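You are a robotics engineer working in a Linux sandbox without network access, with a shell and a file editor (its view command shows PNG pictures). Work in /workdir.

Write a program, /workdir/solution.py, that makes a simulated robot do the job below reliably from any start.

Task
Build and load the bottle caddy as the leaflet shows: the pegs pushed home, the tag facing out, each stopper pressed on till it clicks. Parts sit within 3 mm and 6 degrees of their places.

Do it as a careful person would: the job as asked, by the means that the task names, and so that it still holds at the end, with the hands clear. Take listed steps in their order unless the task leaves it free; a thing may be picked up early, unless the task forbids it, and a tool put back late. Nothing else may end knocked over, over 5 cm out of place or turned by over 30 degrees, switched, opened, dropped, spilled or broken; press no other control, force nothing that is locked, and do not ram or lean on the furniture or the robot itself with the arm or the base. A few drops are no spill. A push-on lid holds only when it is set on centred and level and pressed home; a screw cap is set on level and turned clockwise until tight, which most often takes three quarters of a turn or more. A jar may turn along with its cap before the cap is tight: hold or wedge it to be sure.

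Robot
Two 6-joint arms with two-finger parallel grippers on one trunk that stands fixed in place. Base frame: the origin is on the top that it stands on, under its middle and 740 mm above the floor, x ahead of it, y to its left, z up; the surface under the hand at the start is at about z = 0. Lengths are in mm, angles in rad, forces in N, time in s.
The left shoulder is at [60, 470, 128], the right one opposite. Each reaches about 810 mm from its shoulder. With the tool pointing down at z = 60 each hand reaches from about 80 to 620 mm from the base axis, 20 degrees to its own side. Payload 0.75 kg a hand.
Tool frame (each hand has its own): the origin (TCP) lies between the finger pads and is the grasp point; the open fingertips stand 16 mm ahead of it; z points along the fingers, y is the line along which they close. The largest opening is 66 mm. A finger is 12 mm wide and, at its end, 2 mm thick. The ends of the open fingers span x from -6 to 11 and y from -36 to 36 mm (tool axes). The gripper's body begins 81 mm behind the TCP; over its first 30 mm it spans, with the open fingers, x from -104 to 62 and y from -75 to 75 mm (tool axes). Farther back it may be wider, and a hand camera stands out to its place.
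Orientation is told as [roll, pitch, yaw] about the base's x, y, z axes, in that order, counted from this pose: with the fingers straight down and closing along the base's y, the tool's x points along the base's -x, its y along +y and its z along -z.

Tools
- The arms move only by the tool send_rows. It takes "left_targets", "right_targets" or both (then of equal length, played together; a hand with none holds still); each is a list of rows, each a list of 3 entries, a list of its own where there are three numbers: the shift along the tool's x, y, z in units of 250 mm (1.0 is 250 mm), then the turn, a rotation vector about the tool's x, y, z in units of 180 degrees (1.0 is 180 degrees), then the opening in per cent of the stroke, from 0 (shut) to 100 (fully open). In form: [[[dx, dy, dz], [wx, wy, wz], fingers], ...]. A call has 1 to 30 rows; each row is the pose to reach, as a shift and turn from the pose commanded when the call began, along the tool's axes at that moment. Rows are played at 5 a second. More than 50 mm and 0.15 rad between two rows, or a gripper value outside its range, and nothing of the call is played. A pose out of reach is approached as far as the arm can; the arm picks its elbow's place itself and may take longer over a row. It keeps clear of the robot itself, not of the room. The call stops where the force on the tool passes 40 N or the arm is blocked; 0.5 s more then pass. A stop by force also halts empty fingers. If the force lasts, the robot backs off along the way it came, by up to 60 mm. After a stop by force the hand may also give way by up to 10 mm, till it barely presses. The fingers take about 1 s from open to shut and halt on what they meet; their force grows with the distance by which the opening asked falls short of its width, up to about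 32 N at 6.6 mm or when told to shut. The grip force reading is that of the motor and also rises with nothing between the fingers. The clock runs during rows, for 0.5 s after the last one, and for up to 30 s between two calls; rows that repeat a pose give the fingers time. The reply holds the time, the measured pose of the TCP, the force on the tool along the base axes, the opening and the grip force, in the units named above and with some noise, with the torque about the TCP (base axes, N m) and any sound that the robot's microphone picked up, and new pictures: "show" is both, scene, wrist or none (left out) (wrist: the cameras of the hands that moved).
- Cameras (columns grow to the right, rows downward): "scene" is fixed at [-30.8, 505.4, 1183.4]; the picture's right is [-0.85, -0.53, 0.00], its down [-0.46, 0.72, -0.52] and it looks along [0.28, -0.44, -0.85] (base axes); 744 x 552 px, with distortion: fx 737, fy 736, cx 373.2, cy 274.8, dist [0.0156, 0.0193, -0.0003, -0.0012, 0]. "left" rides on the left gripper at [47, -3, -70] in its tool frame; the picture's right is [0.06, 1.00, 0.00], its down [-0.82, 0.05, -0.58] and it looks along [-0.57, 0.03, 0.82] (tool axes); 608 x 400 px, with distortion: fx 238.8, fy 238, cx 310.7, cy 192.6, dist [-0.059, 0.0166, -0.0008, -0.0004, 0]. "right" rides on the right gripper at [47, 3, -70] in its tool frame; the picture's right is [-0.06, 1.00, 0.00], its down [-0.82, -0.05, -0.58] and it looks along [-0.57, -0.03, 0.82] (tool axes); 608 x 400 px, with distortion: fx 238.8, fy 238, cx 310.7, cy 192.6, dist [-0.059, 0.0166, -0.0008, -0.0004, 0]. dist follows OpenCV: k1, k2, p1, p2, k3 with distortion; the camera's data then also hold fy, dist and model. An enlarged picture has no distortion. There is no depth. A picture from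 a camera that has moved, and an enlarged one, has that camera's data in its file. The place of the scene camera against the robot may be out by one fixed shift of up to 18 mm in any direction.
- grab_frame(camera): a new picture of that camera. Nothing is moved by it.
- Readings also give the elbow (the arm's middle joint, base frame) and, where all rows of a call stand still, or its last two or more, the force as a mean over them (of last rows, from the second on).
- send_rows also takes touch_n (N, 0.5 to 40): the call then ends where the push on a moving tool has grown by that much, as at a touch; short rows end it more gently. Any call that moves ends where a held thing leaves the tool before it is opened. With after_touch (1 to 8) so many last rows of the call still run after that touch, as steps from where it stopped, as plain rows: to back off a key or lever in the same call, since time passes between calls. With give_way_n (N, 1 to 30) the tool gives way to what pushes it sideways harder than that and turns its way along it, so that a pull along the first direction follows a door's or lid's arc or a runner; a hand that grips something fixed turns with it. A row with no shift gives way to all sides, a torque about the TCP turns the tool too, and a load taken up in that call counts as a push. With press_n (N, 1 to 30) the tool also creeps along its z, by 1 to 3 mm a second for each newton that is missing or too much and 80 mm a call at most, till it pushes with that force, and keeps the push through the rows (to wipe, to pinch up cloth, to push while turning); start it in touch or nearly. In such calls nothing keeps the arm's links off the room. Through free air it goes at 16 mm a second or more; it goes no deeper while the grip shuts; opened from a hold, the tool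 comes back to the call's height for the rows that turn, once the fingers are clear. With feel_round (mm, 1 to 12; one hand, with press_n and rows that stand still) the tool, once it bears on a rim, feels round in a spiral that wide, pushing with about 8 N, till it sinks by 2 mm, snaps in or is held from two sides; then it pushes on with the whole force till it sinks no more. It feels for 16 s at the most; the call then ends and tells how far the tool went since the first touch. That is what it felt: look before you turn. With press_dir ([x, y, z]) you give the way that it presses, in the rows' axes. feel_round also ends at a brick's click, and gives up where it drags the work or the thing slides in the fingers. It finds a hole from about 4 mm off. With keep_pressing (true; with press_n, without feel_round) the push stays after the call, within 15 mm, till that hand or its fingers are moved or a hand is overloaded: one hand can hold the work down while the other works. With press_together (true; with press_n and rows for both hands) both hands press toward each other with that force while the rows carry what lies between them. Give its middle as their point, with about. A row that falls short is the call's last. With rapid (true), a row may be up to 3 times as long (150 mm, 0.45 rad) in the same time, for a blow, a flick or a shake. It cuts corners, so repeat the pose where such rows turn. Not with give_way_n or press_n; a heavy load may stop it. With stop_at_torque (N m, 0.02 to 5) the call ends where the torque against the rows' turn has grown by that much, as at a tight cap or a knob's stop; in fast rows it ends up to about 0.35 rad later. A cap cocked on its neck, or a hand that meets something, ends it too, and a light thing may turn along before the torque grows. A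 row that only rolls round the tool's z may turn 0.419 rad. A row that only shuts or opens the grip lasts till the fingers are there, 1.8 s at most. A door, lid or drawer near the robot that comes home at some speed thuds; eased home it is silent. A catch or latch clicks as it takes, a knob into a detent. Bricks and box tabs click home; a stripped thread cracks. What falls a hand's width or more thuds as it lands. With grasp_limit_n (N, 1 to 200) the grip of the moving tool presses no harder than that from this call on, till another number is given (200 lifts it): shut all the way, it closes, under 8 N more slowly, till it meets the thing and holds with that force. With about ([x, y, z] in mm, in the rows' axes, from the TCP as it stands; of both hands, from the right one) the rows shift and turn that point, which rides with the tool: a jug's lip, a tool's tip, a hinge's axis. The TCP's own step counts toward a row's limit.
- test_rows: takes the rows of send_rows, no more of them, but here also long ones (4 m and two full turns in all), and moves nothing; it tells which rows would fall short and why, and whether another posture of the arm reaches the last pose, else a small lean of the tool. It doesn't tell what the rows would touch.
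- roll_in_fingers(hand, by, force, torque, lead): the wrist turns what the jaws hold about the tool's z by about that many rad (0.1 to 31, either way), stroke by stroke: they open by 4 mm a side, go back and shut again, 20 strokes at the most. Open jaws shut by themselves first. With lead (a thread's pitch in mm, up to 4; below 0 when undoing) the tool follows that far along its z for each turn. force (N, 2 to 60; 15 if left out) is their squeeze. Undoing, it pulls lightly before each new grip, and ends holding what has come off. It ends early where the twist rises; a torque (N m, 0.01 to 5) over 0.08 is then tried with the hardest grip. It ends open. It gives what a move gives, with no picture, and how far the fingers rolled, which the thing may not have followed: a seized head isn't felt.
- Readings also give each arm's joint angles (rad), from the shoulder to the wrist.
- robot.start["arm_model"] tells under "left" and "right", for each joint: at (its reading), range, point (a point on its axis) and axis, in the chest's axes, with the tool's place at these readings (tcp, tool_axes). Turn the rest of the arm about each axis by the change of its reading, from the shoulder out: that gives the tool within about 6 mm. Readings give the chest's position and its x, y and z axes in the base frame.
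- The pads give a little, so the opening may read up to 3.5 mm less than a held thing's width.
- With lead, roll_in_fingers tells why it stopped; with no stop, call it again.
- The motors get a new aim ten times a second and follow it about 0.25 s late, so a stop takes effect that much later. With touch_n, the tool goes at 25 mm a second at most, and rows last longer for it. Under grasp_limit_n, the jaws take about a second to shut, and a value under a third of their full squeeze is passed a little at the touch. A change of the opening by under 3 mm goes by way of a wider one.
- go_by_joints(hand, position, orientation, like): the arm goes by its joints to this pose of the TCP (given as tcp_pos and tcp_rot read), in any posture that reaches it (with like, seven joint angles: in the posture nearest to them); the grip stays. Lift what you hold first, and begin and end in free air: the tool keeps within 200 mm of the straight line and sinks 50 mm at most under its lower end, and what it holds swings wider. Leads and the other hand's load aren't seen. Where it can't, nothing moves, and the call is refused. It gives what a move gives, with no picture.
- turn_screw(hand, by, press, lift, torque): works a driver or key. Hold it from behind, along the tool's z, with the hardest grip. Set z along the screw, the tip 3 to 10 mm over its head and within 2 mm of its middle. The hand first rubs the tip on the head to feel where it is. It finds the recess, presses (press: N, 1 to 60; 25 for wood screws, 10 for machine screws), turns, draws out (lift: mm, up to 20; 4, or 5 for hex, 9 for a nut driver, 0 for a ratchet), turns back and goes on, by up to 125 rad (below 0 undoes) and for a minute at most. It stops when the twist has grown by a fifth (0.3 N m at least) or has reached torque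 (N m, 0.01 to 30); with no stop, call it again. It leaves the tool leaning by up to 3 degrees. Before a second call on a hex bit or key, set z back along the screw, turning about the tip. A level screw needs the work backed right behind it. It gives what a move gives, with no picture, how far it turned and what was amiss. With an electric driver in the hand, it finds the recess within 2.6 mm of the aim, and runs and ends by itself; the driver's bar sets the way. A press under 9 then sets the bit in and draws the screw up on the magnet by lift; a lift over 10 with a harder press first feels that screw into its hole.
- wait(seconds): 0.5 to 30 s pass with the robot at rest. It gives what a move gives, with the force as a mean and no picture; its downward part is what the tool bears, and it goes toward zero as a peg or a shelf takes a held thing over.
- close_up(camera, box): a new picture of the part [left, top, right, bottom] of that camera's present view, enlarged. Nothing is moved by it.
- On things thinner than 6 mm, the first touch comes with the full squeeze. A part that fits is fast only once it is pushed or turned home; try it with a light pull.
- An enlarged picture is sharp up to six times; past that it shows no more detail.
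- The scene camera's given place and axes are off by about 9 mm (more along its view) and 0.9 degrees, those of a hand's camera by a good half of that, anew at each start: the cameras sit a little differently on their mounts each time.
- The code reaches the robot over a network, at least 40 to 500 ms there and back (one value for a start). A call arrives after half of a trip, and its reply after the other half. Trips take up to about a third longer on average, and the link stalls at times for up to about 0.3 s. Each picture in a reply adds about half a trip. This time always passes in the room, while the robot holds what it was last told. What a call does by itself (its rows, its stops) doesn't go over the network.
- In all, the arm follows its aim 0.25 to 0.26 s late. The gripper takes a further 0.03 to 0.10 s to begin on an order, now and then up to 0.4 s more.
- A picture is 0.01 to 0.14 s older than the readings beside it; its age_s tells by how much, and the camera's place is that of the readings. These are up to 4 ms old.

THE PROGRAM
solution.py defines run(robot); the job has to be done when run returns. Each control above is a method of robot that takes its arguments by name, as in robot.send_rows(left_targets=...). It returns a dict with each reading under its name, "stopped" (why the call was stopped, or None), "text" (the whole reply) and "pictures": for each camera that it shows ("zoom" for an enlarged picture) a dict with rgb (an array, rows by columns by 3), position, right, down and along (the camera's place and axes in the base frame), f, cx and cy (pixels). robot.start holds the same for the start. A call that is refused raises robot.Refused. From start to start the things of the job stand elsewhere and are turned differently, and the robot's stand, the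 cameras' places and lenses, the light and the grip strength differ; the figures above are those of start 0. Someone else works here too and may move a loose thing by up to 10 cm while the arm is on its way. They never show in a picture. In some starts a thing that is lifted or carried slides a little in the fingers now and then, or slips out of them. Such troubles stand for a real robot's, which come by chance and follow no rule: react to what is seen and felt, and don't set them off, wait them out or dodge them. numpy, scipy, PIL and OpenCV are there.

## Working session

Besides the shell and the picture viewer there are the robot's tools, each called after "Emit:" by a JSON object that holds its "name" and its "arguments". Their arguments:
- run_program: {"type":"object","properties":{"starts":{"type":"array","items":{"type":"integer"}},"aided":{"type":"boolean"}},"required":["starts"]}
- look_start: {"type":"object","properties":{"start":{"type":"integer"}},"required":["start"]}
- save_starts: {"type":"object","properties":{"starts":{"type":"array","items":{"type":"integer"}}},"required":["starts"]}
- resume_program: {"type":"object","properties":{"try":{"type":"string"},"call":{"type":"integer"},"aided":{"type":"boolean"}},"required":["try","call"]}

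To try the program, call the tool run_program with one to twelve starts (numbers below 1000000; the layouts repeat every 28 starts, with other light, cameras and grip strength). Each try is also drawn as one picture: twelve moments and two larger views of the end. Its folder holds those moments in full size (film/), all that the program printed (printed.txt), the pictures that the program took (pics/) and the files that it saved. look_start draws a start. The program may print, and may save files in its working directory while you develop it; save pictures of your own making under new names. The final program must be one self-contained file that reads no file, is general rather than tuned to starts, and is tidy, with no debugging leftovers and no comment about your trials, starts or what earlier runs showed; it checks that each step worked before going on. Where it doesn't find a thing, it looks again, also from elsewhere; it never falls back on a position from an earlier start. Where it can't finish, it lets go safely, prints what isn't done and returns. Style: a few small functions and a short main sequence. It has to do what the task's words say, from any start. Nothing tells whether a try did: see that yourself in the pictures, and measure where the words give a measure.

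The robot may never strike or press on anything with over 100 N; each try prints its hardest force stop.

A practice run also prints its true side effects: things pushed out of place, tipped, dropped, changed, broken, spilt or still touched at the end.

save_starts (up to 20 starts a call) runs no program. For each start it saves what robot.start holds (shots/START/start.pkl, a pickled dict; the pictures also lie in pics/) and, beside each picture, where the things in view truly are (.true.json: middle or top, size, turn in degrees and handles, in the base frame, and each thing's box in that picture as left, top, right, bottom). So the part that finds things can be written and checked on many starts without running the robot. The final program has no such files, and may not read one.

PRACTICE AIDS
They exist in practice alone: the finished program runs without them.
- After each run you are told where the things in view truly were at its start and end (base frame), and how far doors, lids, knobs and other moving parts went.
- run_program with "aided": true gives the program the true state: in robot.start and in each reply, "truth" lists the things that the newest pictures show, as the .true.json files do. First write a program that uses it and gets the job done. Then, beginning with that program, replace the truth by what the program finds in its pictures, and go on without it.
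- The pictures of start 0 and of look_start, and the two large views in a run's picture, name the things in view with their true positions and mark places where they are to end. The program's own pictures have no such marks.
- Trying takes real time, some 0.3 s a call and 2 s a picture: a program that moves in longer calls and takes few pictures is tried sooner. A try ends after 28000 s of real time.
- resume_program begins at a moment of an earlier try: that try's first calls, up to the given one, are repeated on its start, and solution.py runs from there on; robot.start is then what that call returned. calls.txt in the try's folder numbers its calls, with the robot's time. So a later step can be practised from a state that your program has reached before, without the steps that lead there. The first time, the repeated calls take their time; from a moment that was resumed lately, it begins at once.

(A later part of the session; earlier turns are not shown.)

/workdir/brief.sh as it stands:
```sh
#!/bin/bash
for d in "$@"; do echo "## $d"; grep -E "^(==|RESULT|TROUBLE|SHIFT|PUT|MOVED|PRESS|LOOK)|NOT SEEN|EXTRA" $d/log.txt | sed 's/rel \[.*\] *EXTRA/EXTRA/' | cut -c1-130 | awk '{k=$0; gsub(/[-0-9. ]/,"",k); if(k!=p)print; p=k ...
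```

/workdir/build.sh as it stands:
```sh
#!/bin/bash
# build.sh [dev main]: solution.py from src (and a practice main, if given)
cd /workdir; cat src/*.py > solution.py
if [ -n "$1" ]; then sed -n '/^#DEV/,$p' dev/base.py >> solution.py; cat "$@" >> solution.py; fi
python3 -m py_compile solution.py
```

Emit:
{"name": "run_program", "arguments": {"starts": [28,32,33,34]}}

```text
start 28: the program ran to its end; ended at 650 s after 337 calls; force stops 0; side effects: none; picture: runs/018_start28/film.png
truly, at the start (base frame, mm): bottle caddy middle [303.0, 1.0, 43.0], turned 67.0 degrees; cross divider middle [339.0, 215.0, 41.0], turned 2.0 degrees; handle board middle [394.0, 217.0, 92.0], turned -88.0 degrees; chalk tag middle [290.0, 214.0, 39.0], turned -88.0 degrees; locking peg middle [485.0, 135.0, 9.0], turned -25.0 degrees; locking peg middle [486.0, 227.0, 9.0], turned -27.0 degrees; small brown bottle middle [310.0, -170.0, 89.0], turned 133.0 degrees; small brown bottle middle [554.0, -291.0, 89.0], turned 74.0 degrees; small green bottle middle [358.0, -320.0, 89.0], turned 9.0 degrees; small green bottle middle [457.0, -133.0, 89.0], turned 166.0 degrees; yellow stopper middle [402.0, -494.0, 14.0], turned 35.0 degrees; yellow stopper middle [292.0, -271.0, 14.0], turned 45.0 degrees; white stopper middle [387.0, -250.0, 14.0], turned -138.0 degrees; white stopper middle [141.0, -87.0, 14.0], turned 58.0 degrees; slotted board stand middle [344.0, 215.0, 15.0], turned -88.0 degrees; leaflet middle [638.0, 9.0, 133.0], turned -91.0 degrees
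truly, at the end (base frame, mm): bottle caddy middle [269.0, 0.0, 43.0], turned 79.0 degrees; cross divider middle [265.0, 1.0, 41.0], turned 79.0 degrees; handle board middle [265.0, 1.0, 92.0], turned -101.0 degrees; chalk tag middle [343.0, -15.0, 53.0], turned 79.0 degrees; locking peg middle [250.0, -72.0, 68.0], turned 80.0 degrees; small brown bottle middle [310.0, -170.0, 89.0], turned 133.0 degrees; small brown bottle middle [554.0, -291.0, 89.0], turned 74.0 degrees; small green bottle middle [215.0, -204.0, 89.0], turned 44.0 degrees; small green bottle middle [457.0, -133.0, 89.0], turned 166.0 degrees; yellow stopper middle [402.0, -494.0, 14.0], turned 35.0 degrees; yellow stopper middle [292.0, -271.0, 14.0], turned 45.0 degrees; white stopper middle [387.0, -250.0, 14.0], turned -138.0 degrees; white stopper middle [141.0, -87.0, 14.0], turned 58.0 degrees; stopper block middle [338.0, -415.0, 8.0], turned -90.0 degrees; dial thermometer middle [338.0, 725.0, 43.0], turned -90.0 degrees; thermometer block middle [338.0, 725.0, 33.0], turned -90.0 degrees
tag: the tag was not where it had been
bottle: the right arm can't reach there
bottle: the right arm can't reach there
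bottle: the right arm can't reach there
bottle: the right arm can't reach there
bottle: the right arm can't reach there
bottle: the right arm can't reach there
bottle: the right arm can't reach there
Stopped, as too many attempts went wrong. Not done: bottle, bottle, bottle, bottle, stopper, stopper, stopper, stopper.

start 32: the program ran to its end; ended at 1482 s after 837 calls; force stops 0; side effects: none; picture: runs/018_start32/film.png
truly, at the start (base frame, mm): bottle caddy middle [274.0, 64.0, 43.0], turned 121.0 degrees; cross divider middle [312.0, 261.0, 41.0], turned 1.0 degrees; handle board middle [367.0, 263.0, 92.0], turned -89.0 degrees; chalk tag middle [262.0, 260.0, 39.0], turned -89.0 degrees; locking peg middle [441.0, 237.0, 9.0], turned 0.0 degrees; locking peg middle [456.0, 70.0, 9.0], turned 149.0 degrees; small brown bottle middle [486.0, -149.0, 89.0], turned 11.0 degrees; small brown bottle middle [385.0, -132.0, 89.0], turned 149.0 degrees; small green bottle middle [252.0, -163.0, 89.0], turned 163.0 degrees; small green bottle middle [146.0, -274.0, 89.0], turned -152.0 degrees; yellow stopper middle [331.0, -277.0, 14.0], turned -107.0 degrees; yellow stopper middle [249.0, -293.0, 14.0], turned -168.0 degrees; white stopper middle [481.0, -390.0, 14.0], turned -121.0 degrees; white stopper middle [393.0, -276.0, 14.0], turned 125.0 degrees; stopper block middle [338.0, -365.0, 8.0], turned -90.0 degrees; slotted board stand middle [317.0, 262.0, 15.0], turned -89.0 degrees
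truly, at the end (base frame, mm): bottle caddy middle [282.0, 62.0, 43.0], turned 106.0 degrees; cross divider middle [279.0, 61.0, 41.0], turned 106.0 degrees; handle board middle [279.0, 61.0, 92.0], turned -74.0 degrees; chalk tag middle [355.0, 83.0, 53.0], turned 106.0 degrees; locking peg middle [300.0, -11.0, 68.0], turned 105.0 degrees; locking peg middle [258.0, 133.0, 68.0], turned -74.0 degrees; small brown bottle middle [324.0, 39.0, 97.0], turned -8.0 degrees; small brown bottle middle [238.0, 81.0, 97.0], turned 119.0 degrees; small green bottle middle [301.0, 106.0, 97.0], turned 150.0 degrees; small green bottle middle [146.0, -274.0, 89.0], turned -152.0 degrees; yellow stopper middle [331.0, -277.0, 14.0], turned -107.0 degrees; yellow stopper middle [249.0, -293.0, 14.0], turned -168.0 degrees; white stopper middle [481.0, -390.0, 14.0], turned -121.0 degrees; white stopper middle [393.0, -276.0, 14.0], turned 125.0 degrees; stopper block middle [338.0, -365.0, 8.0], turned -90.0 degrees; slotted board stand middle [307.0, 262.0, 15.0], turned -89.0 degrees
bottle: the brown bottle doesn't go home
bottle: the brown bottle doesn't go home
bottle: the brown bottle doesn't go home
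bottle: the brown bottle doesn't go home
bottle: the brown bottle doesn't go home
bottle: the brown bottle doesn't go home
bottle: the brown bottle doesn't go home
Stopped, as too many attempts went wrong. Not done: bottle, bottle, stopper, stopper, stopper, stopper.

start 33: the program ran to its end; ended at 1172 s after 729 calls; force stops 0; side effects: none; picture: runs/018_start33/film.png
truly, at the start (base frame, mm): bottle caddy middle [202.0, 15.0, 43.0], turned -97.0 degrees; cross divider middle [250.0, 333.0, 41.0], turned -2.0 degrees; handle board middle [305.0, 332.0, 92.0], turned -92.0 degrees; chalk tag middle [201.0, 335.0, 39.0], turned -92.0 degrees; locking peg middle [282.0, 184.0, 9.0], turned -47.0 degrees; locking peg middle [369.0, 178.0, 9.0], turned 75.0 degrees; small brown bottle middle [210.0, -197.0, 89.0], turned -36.0 degrees; small brown bottle middle [437.0, -84.0, 89.0], turned 133.0 degrees; small green bottle middle [340.0, -127.0, 89.0], turned 118.0 degrees; small green bottle middle [501.0, -199.0, 89.0], turned 177.0 degrees; yellow stopper middle [300.0, -251.0, 14.0], turned -39.0 degrees; yellow stopper middle [72.0, -282.0, 14.0], turned 103.0 degrees; white stopper middle [306.0, -433.0, 14.0], turned -116.0 degrees; white stopper middle [405.0, -403.0, 14.0], turned 23.0 degrees; stopper block middle [288.0, -315.0, 8.0], turned -90.0 degrees; leaflet middle [592.0, 90.0, 133.0], turned -90.0 degrees
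truly, at the end (base frame, mm): bottle caddy middle [189.0, 37.0, 43.0], turned -108.0 degrees; cross divider middle [192.0, 35.0, 41.0], turned 72.0 degrees; handle board middle [193.0, 35.0, 92.0], turned -108.0 degrees; chalk tag middle [116.0, 60.0, 53.0], turned -108.0 degrees; locking peg middle [169.0, -36.0, 68.0], turned 72.0 degrees; locking peg middle [216.0, 106.0, 68.0], turned -108.0 degrees; small brown bottle middle [210.0, -197.0, 89.0], turned -36.0 degrees; small brown bottle middle [437.0, -84.0, 89.0], turned 133.0 degrees; small green bottle middle [340.0, -127.0, 89.0], turned 118.0 degrees; small green bottle middle [236.0, 55.0, 97.0], turned -78.0 degrees; yellow stopper middle [300.0, -251.0, 14.0], turned -39.0 degrees; yellow stopper middle [72.0, -282.0, 14.0], turned 103.0 degrees; white stopper middle [306.0, -433.0, 14.0], turned -116.0 degrees; white stopper middle [405.0, -403.0, 14.0], turned 23.0 degrees; slotted board stand middle [250.0, 333.0, 15.0], turned -93.0 degrees; stopper block middle [288.0, -315.0, 8.0], turned -90.0 degrees
bottle: the green bottle doesn't go home
bottle: the green bottle doesn't go home
bottle: the green bottle doesn't go home
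bottle: the green bottle doesn't go home
bottle: the green bottle doesn't go home
bottle: the green bottle doesn't go home
bottle: the green bottle doesn't go home
Stopped, as too many attempts went wrong. Not done: bottle, bottle, bottle, bottle, stopper, stopper, stopper, stopper.

start 34: the program ran to its end; ended at 147 s after 78 calls; force stops 0; side effects: none; picture: runs/018_start34/film.png
truly, at the start (base frame, mm): bottle caddy middle [384.0, 54.0, 43.0], turned 81.0 degrees; cross divider middle [333.0, 267.0, 41.0], turned 3.0 degrees; handle board middle [388.0, 270.0, 92.0], turned -87.0 degrees; chalk tag middle [284.0, 264.0, 39.0], turned -87.0 degrees; locking peg middle [311.0, 461.0, 9.0], turned -170.0 degrees; locking peg middle [498.0, 242.0, 9.0], turned 175.0 degrees; small brown bottle middle [151.0, -56.0, 89.0], turned -10.0 degrees; small brown bottle middle [317.0, -258.0, 89.0], turned 48.0 degrees; small green bottle middle [381.0, -129.0, 89.0], turned -95.0 degrees; small green bottle middle [476.0, -118.0, 89.0], turned -89.0 degrees; yellow stopper middle [158.0, -226.0, 14.0], turned -5.0 degrees; yellow stopper middle [402.0, -199.0, 14.0], turned 179.0 degrees; white stopper middle [146.0, -343.0, 14.0], turned 148.0 degrees; white stopper middle [307.0, -171.0, 14.0], turned 46.0 degrees; slotted board stand middle [338.0, 267.0, 15.0], turned -87.0 degrees; stopper block middle [338.0, -365.0, 8.0], turned -90.0 degrees
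truly, at the end (base frame, mm): bottle caddy middle [384.0, 54.0, 43.0], turned 81.0 degrees; cross divider middle [333.0, 267.0, 41.0], turned 3.0 degrees; handle board middle [388.0, 270.0, 92.0], turned -87.0 degrees; chalk tag middle [284.0, 264.0, 39.0], turned -87.0 degrees; locking peg middle [311.0, 461.0, 9.0], turned -170.0 degrees; locking peg middle [498.0, 242.0, 9.0], turned 175.0 degrees; small brown bottle middle [151.0, -56.0, 89.0], turned -10.0 degrees; small brown bottle middle [317.0, -258.0, 89.0], turned 48.0 degrees; small green bottle middle [381.0, -129.0, 89.0], turned -95.0 degrees; small green bottle middle [476.0, -118.0, 89.0], turned -89.0 degrees; yellow stopper middle [158.0, -226.0, 14.0], turned -5.0 degrees; yellow stopper middle [402.0, -199.0, 14.0], turned 179.0 degrees; white stopper middle [146.0, -343.0, 14.0], turned 148.0 degrees; white stopper middle [307.0, -171.0, 14.0], turned 46.0 degrees; stopper block middle [338.0, -365.0, 8.0], turned -90.0 degrees; slotted board stand middle [338.0, 267.0, 15.0], turned -87.0 degrees
divider: the caddy was not where it had been
divider: the caddy was not where it had been
divider: the caddy was not where it had been
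divider: the caddy was not where it had been
divider: the caddy was not where it had been
divider: the caddy was not where it had been
divider: the caddy was not where it had been
Stopped, as too many attempts went wrong. Not done: divider, handle, peg, peg, tag, bottle, bottle, bottle, bottle, stopper, stopper, stopper, stopper.
```

```bash
cd /workdir; head -40 runs/018_start34/log.txt | tail -27 | cut -c1-150; echo; awk '/== 4/,0' runs/018_start28/log.txt | cut -c1-150 | head -50
```

```text
found yellow stopper [ 403. -198. 14.] 1.58 15
== 0 divider 23 cpu 43
SHIFT_CADDY left [-71. 59. 85.] [-10. -15. -15.]
TAKE left caddy [378. 53. 43.] c24
KEYS {"left joints allow a turn about the tool's z of": [2.269, -3.84]}
KEYS {'right_mean force': [1.4, 0.16, 0.66], 'left_mean force': [0.49, -1.45, 4.0]}
o1 c27 caddy 0.37 0.37 0.37 /370 s3.1 [ 1.5 -0.2 -2.9 0.1 0.1 0.2] NOT SEEN 
LOOK_FOR caddy [378. 53. 43.] c27
o2 c29 caddy 0.84 /389 s0.7 [ 1. 0.7 -0.7 0.2 -0. -0.9]  
o3 c29 caddy 0.88 /337 s1.4 [ 0.6 1.5 -0.3 0.1 0. 0.1]  
found caddy [382. 56. 43.] 0.47 2
TROUBLE divider: the caddy was not where it had been
KEYS {"right joints allow a turn about the tool's z of": [2.967, -2.967]}
SHIFT_CADDY left [-71. 59. 85.] [ 21. -17. -4.]
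TAKE left caddy [377. 52. 43.] c32
o4 c35 caddy 0.38 0.36 0.38 /368 s4.4 [ 1.7 0.6 -2.3 0.1 -0. -0. ] NOT SEEN 
LOOK_FOR caddy [377. 52. 43.] c35
o5 c37 caddy 0.86 /415 s0.6 [ 1.1 -0.2 -0.3 0.1 0. -0.5]  
o6 c37 caddy 0.88 /371 s0.5 [-0. 0.1 -0.2 0. 0. 0. ]  
found caddy [382. 55. 43.] 0.47 2
TROUBLE divider: the caddy was not where it had been
SHIFT_CADDY left [-71. 59. 85.] [ 15. -26. -11.]
TAKE left caddy [377. 52. 43.] c40
o7 c43 caddy 0.36 0.37 0.36 /368 s2.9 [ 1.5 0.7 -1.3 0.2 0. -0.2] NOT SEEN 
LOOK_FOR caddy [377. 52. 43.] c43
o8 c45 caddy 0.85 /435 s0.5 [ 1.1 0.9 0.1 -0. 0.1 0.2]  
o9 c45 caddy 0.88 /371 s0.6 [ 0.1 -0. -0.2 0. 0. 0. ]  

== 4 tag 247 cpu 66
SHIFT_CADDY right [-71. 59. 85.] [-25. 15. 19.]
TAKE right caddy [298. -17. 43.] c248
o55 c252 caddy 0.97 /253 s0.7 [ 0.4 -0. -0.5 0. 0.1 0.1]  
settle 1.0 in 0
c255 F [1. 2. 7.] 
c256 F [ 5. 14. 1.] 
c257 F [ 4. 13. -0.] 
o56 c259 caddy 0.98 /305 s0.4 [-1.4 -0.5 0. 0. 0.1 -1. ]  
TAKE left tag [290. 212. 38.] c260
o57 c264 tag 0.93 0.91 0.87 /115 s6.0 [-0.8 0.3 0. 2. 0.4 0.5] NOT SEEN 
LOOK_FOR tag [290. 212. 38.] c264
o58 c266 stand 0.48 /380 s1.1 [ 5.1 0.9 -0.6 -0.3 -0. 0.6] NOT SEEN 
o58 c266 tag 0.73 /114 s2.4 [ 6.3 0.1 0.7 0.8 0.3 -2.5]  
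o59 c266 stand 0.95 /445 s4.7 [ 5.5 0.9 -0.3 -0. -0.1 2.2] NOT SEEN 
o59 c266 tag 0.75 /101 s2.3 [ 4.1 0.4 -0.2 0.2 -0.1 0.8]  
found stand [343. 216. 15.] 0.71 2
TROUBLE tag: the tag was not where it had been
TAKE left tag [289. 216. 38.] c269
o60 c272 tag 0.77 0.82 0.82 /124 s3.7 [ 5.6 0.7 0.1 1.2 -0.2 2.1]  
settle 0.8 in 1
c276 F [ 4. -7. -0.] 
o61 c278 tag 0.95 /112 s0.6 [-0.3 0. 0.8 0.2 -0.3 -0.1]  rel [ 208.6 128. 18.6 -0. 0.6 -162.5]
o62 c281 caddy 0.92 /245 s0.7 [ 0.2 0.1 -0.7 -0. 0. -0. ]  
o63 c284 caddy 0.91 /154 s0.3 [-0.2 0.7 -0. -0. -0. 0.1]  
o63 c284 tag 1.00 /118 s2.4 [ 3.4 -0.6 -0.9 -0.5 -0.1 -0.2]  rel [ 4.6 -19.6 65.8 -0.7 -0. -0.2]
o64 c285 caddy 0.93 /253 s1.1 [ 1.3 -0.1 0.1 0. -0.1 -0. ]  
o64 c285 tag 0.93 /117 s1.6 [-0.4 0.2 0.5 0.1 -0.2 0.3]  rel [ 6.8 -19.3 65.8 -0.6 -0.1 0. ]
settle 0.8 in 1
c289 F [ 13. -16. 0.] rel [ 1.7 0.4 25. 1.8 -0.4 0.4]
c290 F [ 1. -2. 1.] rel [ 0.5 1.9 18.8 1.6 -0.1 0.3]
o65 c291 caddy 0.93 /114 s0.6 [ 0.9 0.9 0. 0. -0.1 0.4]  
o65 c291 tag 1.00 /49 s1.2 [ 0.1 -0.3 -0.6 0. 0.4 -0.5]  rel [-0.9 1. 18.7 1.5 0.3 -0.3]
o66 c292 caddy 0.97 /94 s1.3 [ 0.2 -0.3 0.1 -0.3 -0. 0. ]  
o66 c292 tag 0.98 /63 s1.3 [-0.1 0.2 -0. 0.3 -0.3 0.1]  rel [ 1.5 1.2 17.9 1.9 0.4 -0.3]
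c293 F [ 2. -4. 5.] rel [ 0.8 1.5 4.9 1.5 0.6 -0.1]
c294 F [ 1. -2. 1.] rel [ 1.1 1.2 4.6 1.5 0.5 -0. ]
o67 c296 caddy 0.89 /140 s3.1 [ 0.5 0.2 0.1 0. -0.1 0.2]  
o67 c296 tag 1.00 /64 s2.1 [ 0.2 -0.4 -5.9 1.6 0.1 0.3]  
RESULT tag [-0.2 -0.2 0.1 1. -0.1 0.4] [] []
== 5 bottle 296 cpu 75
TAKE right green bottle [ 355. -321. 89.] c297
o68 c301 bottle 0.91 /87 s2.1 [ 1.1 -1.6 1.2 -0.3 0. -0.2]  
settle 0.8 in 2
c306 F [2. 2. 0.] 
o69 c308 bottle 1.00 /33 s1.3 [ 0.2 -0.5 2.1 0.3 -0. -0. ]  rel [-324.4 -128.4 15.5 0.3 0.3 -7.4]
o70 c312 caddy 0.77 0.76 /216 s1.0 [-0.3 -0.1 -0.2 0.1 0.1 0.2]  
o71 c315 caddy 0.79 0.78 /257 s1.0 [-0.2 -0.2 -0.3 -0.1 0.2 0.2]  
o71 c315 bottle 0.06 0.22 0.21 /190 s1.5 [-4.5 16.5 -5. 5.2 1.4 0.4] NOT SEEN rel [ -4.5 -32.6 108.5 -0.5 0.4 -0.7]
o72 c316 caddy 0.80 /211 s0.5 [-0.2 -0.1 -0.1 0. 0.1 -0.1]  
```

```bash
cd /workdir && awk '/== 5/,0' runs/018_start33/log.txt | cut -c1-150 | head -36; grep RESULT runs/018_start32/log.txt | head -14
```

```text
== 5 bottle 254 cpu 71
TAKE right green bottle [ 503. -197. 89.] c255
o61 c259 bottle 0.79 0.79 0.79 /111 s1.7 [-0.6 -1.1 0.4 -0.4 -0.2 -0. ]  
settle 0.5 in 0
c262 F [-8. -6. -0.] 
o62 c264 bottle 0.67 0.66 0.65 /98 s1.5 [-3.2 0.2 -0.3 0.1 2. -0. ]  rel [167.7 325.3 9.5 -2. -1.3 -12. ]
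o63 c267 caddy 0.00 0.00 /0 s0.0 [0. 0. 0. 0. 0. 0.] NOT SEEN 
o64 c270 caddy 0.85 0.85 /229 s0.4 [ 0.2 1.4 -0.2 0. -0. 0.3]  
o64 c270 bottle 0.24 0.43 0.90 /185 s1.6 [-30.6 -5.2 3.4 -0.9 11.4 -0.2]  rel [ 24.8 49.8 113.9 7. -9. -0.8]
settle 0.9 in 1
o65 c273 caddy 0.99 /276 s0.4 [ 0.1 -0.1 -0.3 -0. 0. 0.1]  
o65 c273 bottle 0.91 /192 s0.2 [ 0. -0.1 -0.2 -0.1 0. -0. ]  rel [ 0.5 0.1 87.7 -0.1 -0.7 0.1]
settle 0.5 in 0
o66 c275 caddy 0.98 /285 s0.3 [ 0.1 -0.1 -0.1 -0. -0. -0. ]  
o66 c275 bottle 0.94 /192 s0.4 [ 0.1 0.4 -0.3 0.1 -0. 0. ]  rel [-0.7 -0.7 84.3 -0.1 0. 0.1]
settle 0.7 in 1
o67 c278 caddy 0.99 /292 s0.3 [ 0. 0. 0.1 -0. -0. -0. ]  
o67 c278 bottle 0.95 /151 s1.4 [ 1.1 -1.7 1.2 -0.4 -0.3 -0.2]  rel [-2.1 1.5 36.6 0.4 0.8 -0.2]
settle 1.1 in 3
o68 c283 caddy 0.99 /303 s0.3 [ 0.1 -0. 0. -0. -0. -0. ]  
o68 c283 bottle 0.93 /110 s0.9 [-0.3 -1.3 0.3 -0.5 0.2 -0.2]  rel [-0.2 2.3 5.9 0.5 -0.2 -0.3]
settle 1.0 in 3
c288 F [ 0. -1. 4.] rel [-3.3 -1.7 4. -0.4 0.7 -0.2]
c289 F [-0. -1. 3.] rel [-2.3 -2.8 1.8 -0.3 0.5 0.2]
o69 c291 caddy 0.97 /303 s0.3 [-0. -0. -0.1 -0. 0. -0. ]  
o69 c291 bottle 0.90 /143 s3.3 [-3.9 -0.1 -2.1 -0.6 0.4 -0. ]  
RESULT green bottle [-0. -0.3 2.2 -0.5 -0.3 -0.2] [] []
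PRESS_DOWN
o70 c294 caddy 0.90 /241 s0.6 [ 0.5 -0.2 0.1 -0.2 -0. -0. ]  
settle 0.5 in 1
o71 c311 caddy 0.00 0.00 0.00 /0 s0.0 [0. 0. 0. 0. 0. 0.] NOT SEEN 
o72 c316 caddy 0.97 /398 s0.5 [-0.1 0.3 -0.2 0.1 -0. 0.1]  
o72 c316 bottle 0.90 /144 s2.1 [-1.5 1.9 0.6 0.8 0.7 -0. ]  
RESULT green bottle [-1.3 1.4 3.4 0.4 0.4 -0.2] [] []
PRESS_DOWN
o73 c318 caddy 0.90 /264 s0.7 [ 0.5 -0.1 -0.1 -0.1 -0. 0. ]  
RESULT divider [-0.5 0.5 -0.3 0.1 -0.1 -0.2] [] []
RESULT handle [-0. 0.2 0.2 -0.1 -0.1 -0. ] [] []
RESULT peg [ 0.3 1.3 -6.1 1.6 -0.4 0.6] [] []
RESULT peg [ 1.2 -2. -9.9 -2.4 -2.2 0. ] [] []
RESULT peg [ 0.5 0.6 0.2 0.4 -1.1 0.2] [] []
RESULT peg [ 0.8 -1.1 0.1 -0.3 -1.2 0.3] [] []
RESULT tag [-0.5 -0.1 -0.1 0.3 0.1 0.3] [] []
RESULT green bottle [-0.7 -0.6 1.3 -0.8 0.2 0.4] [] []
RESULT brown bottle [-0.4 3.1 3.2 -0.1 -0.8 0.2] [] []
RESULT brown bottle [-0.4 3.2 1.1 0.3 -0.2 0.2] [] []
RESULT brown bottle [-1.5 0.7 5. 0.2 0.4 -0.1] [] []
RESULT brown bottle [-2.7 -3.8 4.2 -0.1 -0.7 -0.1] [] []
RESULT brown bottle [-2.4 -4.4 3.9 -0.2 -0.8 -0.1] [] []
RESULT brown bottle [-1.5 -4.5 5.5 -1.5 0.1 -0.1] [] []
```

```bash
cd /workdir && wc -l src/* dev/* && cat build.sh brief.sh
```

```text
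      110 src/a_geometry.py
      176 src/b_shapes.py
      154 src/c_vision.py
       92 src/d_kinematics.py
       84 src/e_world.py
      306 src/f_arm.py
       71 src/g_look.py
      231 src/h_find.py
      119 src/j_handle.py
      179 src/k_fit.py
      228 src/l_plan.py
      194 src/m_main.py
     9835 dev/S.pkl
        0 dev/__pycache__
       83 dev/base.py
  1388233 dev/cal.pkl
       11 dev/d0.py
       15 dev/d1.py
       22 dev/d2.py
        2 dev/d3.py
       17 dev/d4.py
       10 dev/d5.py
        9 dev/d6.py
       18 dev/fake.py
       21 dev/m_all.py
       47 dev/m_common.py
       25 dev/m_div.py
       27 dev/m_gap.py
       33 dev/m_peg.py
        4 dev/sub.py
       17 dev/t1.py
       12 dev/t2.py
        6 dev/t3.py
  1400391 totalwc: dev/__pycache__: Is a directory
```

```bash
cd /workdir && cat src/a_geometry.py src/b_shapes.py
```

```text
import itertools
import re
from contextlib import contextmanager, suppress
from functools import partial

import cv2
import numpy as np
from scipy import ndimage
from scipy.spatial.transform import Rotation

cv2.setNumThreads(1)
DEG = np.pi / 180
DOWN = np.diag([-1.0, 1.0, -1.0, 1.0])
UP = np.array([0.0, 0.0, 1.0])
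CHANCE = np.random.default_rng(0)
norm = np.linalg.norm


class Trouble(Exception):
    """A step did not work out."""


class Lost(Exception):
    """A thing that the job needs is gone."""


def cheapest(options):
    """Of tuples that begin with a cost, the one with the least."""
    return min(options, key=lambda option: option[0], default=(np.inf,))


# ---------------------------------------------------------------- poses (4 x 4, mm)

def shift(x=0.0, y=0.0, z=0.0):
    pose = np.eye(4)
    pose[:3, 3] = x, y, z
    return pose


def turn(x=0.0, y=0.0, z=0.0):
    pose = np.eye(4)
    pose[:3, :3] = cv2.Rodrigues(np.array([x, y, z], float))[0]
    return pose


def inverse(pose):
    back = np.eye(4)
    back[:3, :3] = pose[:3, :3].T
    back[:3, 3] = -pose[:3, 3] @ pose[:3, :3]
    return back


def apply(pose, points):
    return np.asarray(points, float) @ pose[:3, :3].T + pose[:3, 3]


def from_twist(twist):
    return shift(*twist[:3]) @ turn(*twist[3:])


def to_twist(pose):
    return np.r_[pose[:3, 3], Rotation.from_matrix(pose[:3, :3]).as_rotvec()]


def adjoint(pose):
    """Carries a twist from the pose's own frame to the frame that it is given in."""
    spin = pose[:3, :3]
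    return np.block([[spin, np.cross(pose[:3, 3], spin.T).T], [np.zeros((3, 3)), spin]])


def unit(vectors):
    return vectors / np.maximum(norm(vectors, axis=-1, keepdims=True), 1e-9)


def wrap(angle):
    return (angle + np.pi) % (2 * np.pi) - np.pi


def heading(vector):
    return np.arctan2(vector[1], vector[0])


def on_table(x, y, yaw=0.0, z=0.0):
    return shift(x, y, z) @ turn(z=yaw)


def levelled(pose, z=0.0):
    return on_table(*pose[:2, 3], heading(pose[:3, 0]), z)


class Frame:
    """A pose, given in a parent frame or on the table."""

    def __init__(self, local, parent=None):
        self.local, self.parent = local, parent

    @property
    def pose(self):
        return self.local if self.parent is None else self.parent.pose @ self.local

    def effects(self):
        return adjoint(self.pose)

    def correct(self, error):
        self.local = self.local @ from_twist(error)

    def spread(self, doubt, axes=None):
        """Columns of own twists for a doubt in mm and degrees along the axes (level ones if left out)."""
        axes = shift(*self.pose[:3, 3]) if axes is None else axes
        return adjoint(inverse(self.pose) @ axes) * doubt * np.repeat([1, DEG], 3)


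# ---------------------------------------------------------------- the kit's shapes

COLOURS = np.array([(80, 112, 165), (190, 155, 105), (150, 110, 25), (80, 45, 33), (42, 44, 50),
                    (175, 55, 60), (225, 185, 40), (215, 215, 220), (58, 36, 30), (28, 62, 36), (130, 100, 62)], float)
TABLE, WOOD, BRASS, WALNUT, SLATE, RED, YELLOW, WHITE, BROWN, GREEN, SHADED_WOOD = range(11)


def block(xs, ys, zs, colour, mirror=""):
    """A box, with its mirror images in x and y where asked."""
    return [(np.sort([np.multiply(xs, sx), np.multiply(ys, sy), zs], axis=1).T, colour)
            for sx in ([1, -1] if "x" in mirror else [1])
            for sy in ([1, -1] if "y" in mirror else [1])]


class Shape:
    """Boxes and a profile of (radius, z, colour) turned about z, with points along its edges."""

    def __init__(self, blocks=(), profile=(), spacing=3.0, blind=None, rounded=False):
        self.boxes = np.array([box for box, _ in blocks], float).reshape(-1, 2, 3)
        self.profile = np.array(profile, float).reshape(-1, 3)
        self.colours = np.r_[[colour for _, colour in blocks], self.profile[1:, 2]].astype(int)
        self.spacing = spacing
        points, along = self._box_edges()
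        keep = np.ones(len(points), bool) if blind is None else ~blind(points)
        self.points, self.along = points[keep], along[keep]
        self.sharp = 0 if rounded else len(self.points)
        rims = [(s * r, s * r, z) for r, z, _ in self.profile for s in (1, -1)]
        corners = np.r_[self.boxes.reshape(-1, 3), np.reshape(rims, (-1, 3))]
        self.bounds = np.array([corners.min(0), corners.max(0)])

    def _box_edges(self):
        points, along = [np.zeros((0, 3))], [np.zeros((0, 3))]
        for box, axis, i, j in itertools.product(self.boxes, range(3), (0, 1), (0, 1)):
            d, u, v = np.roll(np.eye(3), -axis, axis=0)
            length = (box[1] - box[0]) @ d
            count = max(1, round(length / self.spacing))
            line = box[0] * d + box[i] * u + box[j] * v + np.outer((np.arange(count) + 0.5) / count * length, d)
            probes = line[:, None, None] + 0.05 * np.array([u + v, u - v, v - u, -u - v])[:, None]
            filled = ((probes > self.boxes[:, 0]) & (probes < self.boxes[:, 1])).all(3).any(2).sum(1)
            points.append(line[filled % 2 == 1])
            along.append(np.tile(d, (len(points[-1]), 1)))
        return np.concatenate(points), np.concatenate(along)

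    def edges(self, eye):
        """Edge points and directions, with the outline of the turned part as seen from eye."""
        points, along = [self.points], [self.along]
        facing, distance = heading(eye), norm(eye[:2]) + 1e-6
        for (r0, z0, _), (r1, z1, _) in zip(self.profile, self.profile[1:]):
            if r1 > 0:
                angle = np.arange(0, 2 * np.pi, self.spacing / r1)
                points.append(np.c_[r1 * np.cos(angle), r1 * np.sin(angle), z1 + 0 * angle])
                along.append(np.c_[-np.sin(angle), np.cos(angle), 0 * angle])
            if abs(z1 - z0) < self.spacing:
                continue
            cosine = (r0 + (r1 - r0) / (z1 - z0) * (eye[2] - z0)) / distance
            for side in (1, -1) if abs(cosine) < 1 else ():
                spin = turn(z=facing + side * np.arccos(cosine))
                line = np.linspace(*apply(spin, [(r0, 0, z0), (r1, 0, z1)]), int(abs(z1 - z0) / self.spacing) + 2)
                points.append(line[1:-1])
                along.append(unit(line[2:] - line[1:-1]))
        return np.concatenate(points), np.concatenate(along)

    def cast(self, eye, rays):
        """How far along each ray the shape is met, and its colour there."""
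        depth, colour = np.full(len(rays), np.inf), np.zeros(len(rays), int)
        near = np.flatnonzero(np.isfinite(cast_boxes(self.bounds[None], eye, rays)[:, 0]))
        if len(near):
            hits = np.c_[cast_boxes(self.boxes, eye, rays[near]), cast_profile(self.profile, eye, rays[near])]
            depth[near] = hits.min(1)
            colour[near] = self.colours[hits.argmin(1)]
            wooden = np.flatnonzero((colour == WOOD) & np.isfinite(depth))
            height = eye[2] + depth[wooden] * rays[wooden, 2]
            colour[wooden[(abs(height[:, None] - self.boxes[:, 1, 2]) > 1e-3).all(1)]] = SHADED_WOOD
        return depth, colour


class Drilled(Shape):
    """A shape with the dark peg holes in its end walls."""

    def edges(self, eye):
        points, along = super().edges(eye)
        sine, cosine = np.sin(np.arange(24) * np.pi / 12), np.cos(np.arange(24) * np.pi / 12)
        rim = np.c_[np.full(24, np.copysign(78, eye[0])), 3.7 * cosine, 68 + 3.7 * sine]
        return np.r_[points, rim], np.r_[along, np.c_[0 * sine, -sine, cosine]]

    def cast(self, eye, rays):
        depth, colour = super().cast(eye, rays)
        met = eye + np.minimum(depth, 1e6)[:, None] * rays
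        return depth, np.where(np.hypot(met[:, 1], met[:, 2] - 68) < 3.7, WALNUT, colour)


def cast_boxes(boxes, eye, rays):
    slabs = (boxes - eye)[None] / np.where(rays == 0, 1e-12, rays)[:, None, None]
    enter, leave = slabs.min(2).max(2), slabs.max(2).min(2)
    return np.where((enter < leave) & (leave > 0), enter, np.inf)


def cast_profile(profile, eye, rays):
    (r0, z0), (r1, z1) = profile[:-1, :2].T, profile[1:, :2].T
    z1 = np.where(z1 == z0, z0 + 0.02, z1)
    slope = (r1 - r0) / (z1 - z0)
    radius, grow = r0 + slope * (eye[2] - z0), slope * rays[:, 2:]
    a = (rays[:, :2] ** 2).sum(1)[:, None] - grow ** 2 + 1e-12
    b = (rays[:, :2] @ eye[:2])[:, None] - radius * grow
    square = b ** 2 - a * (eye[:2] @ eye[:2] - radius ** 2)
    roots = (np.multiply.outer([-1, 1], np.sqrt(np.maximum(square, 0))) - b) / a
    z = eye[2] + roots * rays[:, 2:]
    return np.where((square > 0) & (roots > 0) & ((z - z0) * (z - z1) <= 0), roots, np.inf).min(0)


def cast_things(things, eye, rays):
    depth, colour = np.full(len(rays), np.inf), np.full(len(rays), TABLE)
    for thing in things:
        far, paint = thing.shape.cast(apply(inverse(thing.pose), eye), rays @ thing.pose[:3, :3])
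        colour, depth = np.where(far < depth, paint, colour), np.minimum(far, depth)
    return depth, colour


class Thing(Frame):
    def __init__(self, name, shape, local, parent=None):
        super().__init__(local, parent)
        self.name, self.shape = name, shape

    @property
    def corners(self):
        return apply(self.pose, list(itertools.product(*self.shape.bounds.T)))

    @property
    def middle(self):
        return apply(self.pose, self.shape.bounds.mean(0))


def bottle_shape(glass):
    return Shape(profile=[(0, 0, glass), (26, 0, glass), (27.4, 2.5, glass), (27.5, 55, glass), (27.6, 95, WHITE),
                          (26.4, 101, glass), (23.8, 110, glass), (15.5, 126, glass), (12.1, 163, glass),
                          (13.3, 165, glass), (13.3, 177.8, glass), (0, 177.8, glass)])


def stopper_shape(cap):
    return Shape(profile=[(0, 0, cap), (6, 0, cap), (8.4, 4, cap), (8.4, 10, cap), (13.5, 10, RED), (13.6, 13, RED),
                          (13.9, 25, cap), (12, 27.5, cap), (0, 28, cap)], spacing=1.5)


CADDY = Drilled(block((-78, 78), (-77, 77), (0, 8), WOOD)
                + block((69, 78), (-77, 77), (8, 85.8), WOOD, "x")
                + block((64.1, 69), (6.7, 71), (8, 85.8), WOOD, "xy")
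                + block((-69, 69), (71, 77), (8, 59.7), WOOD, "y")
                + block((3.7, 64.1), (67.1, 71), (8, 59.7), WOOD, "xy")
                + block((25.8, 28.8), (-84.6, -77), (18, 46), BRASS, "x")
                + block((21.8, 25.8), (-84.6, -82.2), (18, 46), BRASS, "x")
                + block((-28.8, 28.8), (-84.6, -77), (15, 18), BRASS))
STAND = Shape(block((-60, 60), (-75, 75), (0, 8), WOOD)
              + [part for ys in ((-75, -57.7), (-52.3, -8.7), (-1.3, 43.3), (56.7, 75))
                 for part in block((-60, 60), ys, (8, 29.6), WOOD)])
DIVIDER = Shape(block((-70.3, 70.3), (-2.95, 2.95), (0, 33), WOOD)
                + block((6.9, 70.3), (-2.95, 2.95), (33, 66), WOOD, "x"), spacing=2)
HANDLE = Shape(block((3.7, 68.3), (-6, 6), (0, 34), WALNUT, "x") + block((-68.3, 68.3), (-6, 6), (34, 120), WALNUT)
               + block((43, 68.3), (-6, 6), (120, 148), WALNUT, "x") + block((-60, 60), (-6, 6), (148, 168), WALNUT),
               spacing=2, blind=lambda p: ((abs(p[:, 0]) > 48) & (p[:, 2] > 147))
               | ((abs(abs(p[:, 0]) - 38) < 6) & (abs(p[:, 2] - 134) < 15)))
TAG = Shape(block((-24.9, 24.9), (-1.95, 1.95), (0, 62), SLATE), spacing=1.5)
PEG = Shape([part for half in 7.45 + 1.3 * np.eye(3) for part in block(*np.outer(half, (-1, 1)), RED)],
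            [(3, 8.6, WOOD), (3, 32, WOOD), (1.8, 34, WOOD), (0, 34, WOOD)], spacing=1.2, rounded=True)
STRIP = Shape(block((-22, 22), (-100, 100), (0, 16), WOOD))
BOTTLES = {glass: bottle_shape(glass) for glass in (BROWN, GREEN)}
STOPPERS = {cap: stopper_shape(cap) for cap in (YELLOW, WHITE)}
LEAFLET = Shape(block((-210, 210), (0, 3), (0, 297), WHITE), spacing=8)
LEAFLET_FOOT = Shape(block((-210, 210), (0, 190), (0, 2), WHITE), spacing=8)
ROOM = Shape(block((-2000, 0), (-2000, 2000), (-500, 0), TABLE) + block((0, 500), (-2000, 2000), (0, 900), TABLE)
             + block((-2000, 0), (660, 2000), (0, 200), TABLE, "y"), spacing=4000)
POST = Shape(profile=[(0, 0, SLATE), (50, 0, WHITE), (50, 45, WHITE), (35, 110, SLATE), (0, 110, SLATE)])
POLE = Shape(block((-18, 18), (-18, 18), (0, 900), SLATE), spacing=300)
FOOT = Shape(profile=[(0, 0, SLATE), (105, 0, SLATE), (105, 12, SLATE), (68, 13, SLATE), (62, 80, SLATE),
                      (50, 170, SLATE), (0, 170, SLATE)])
```

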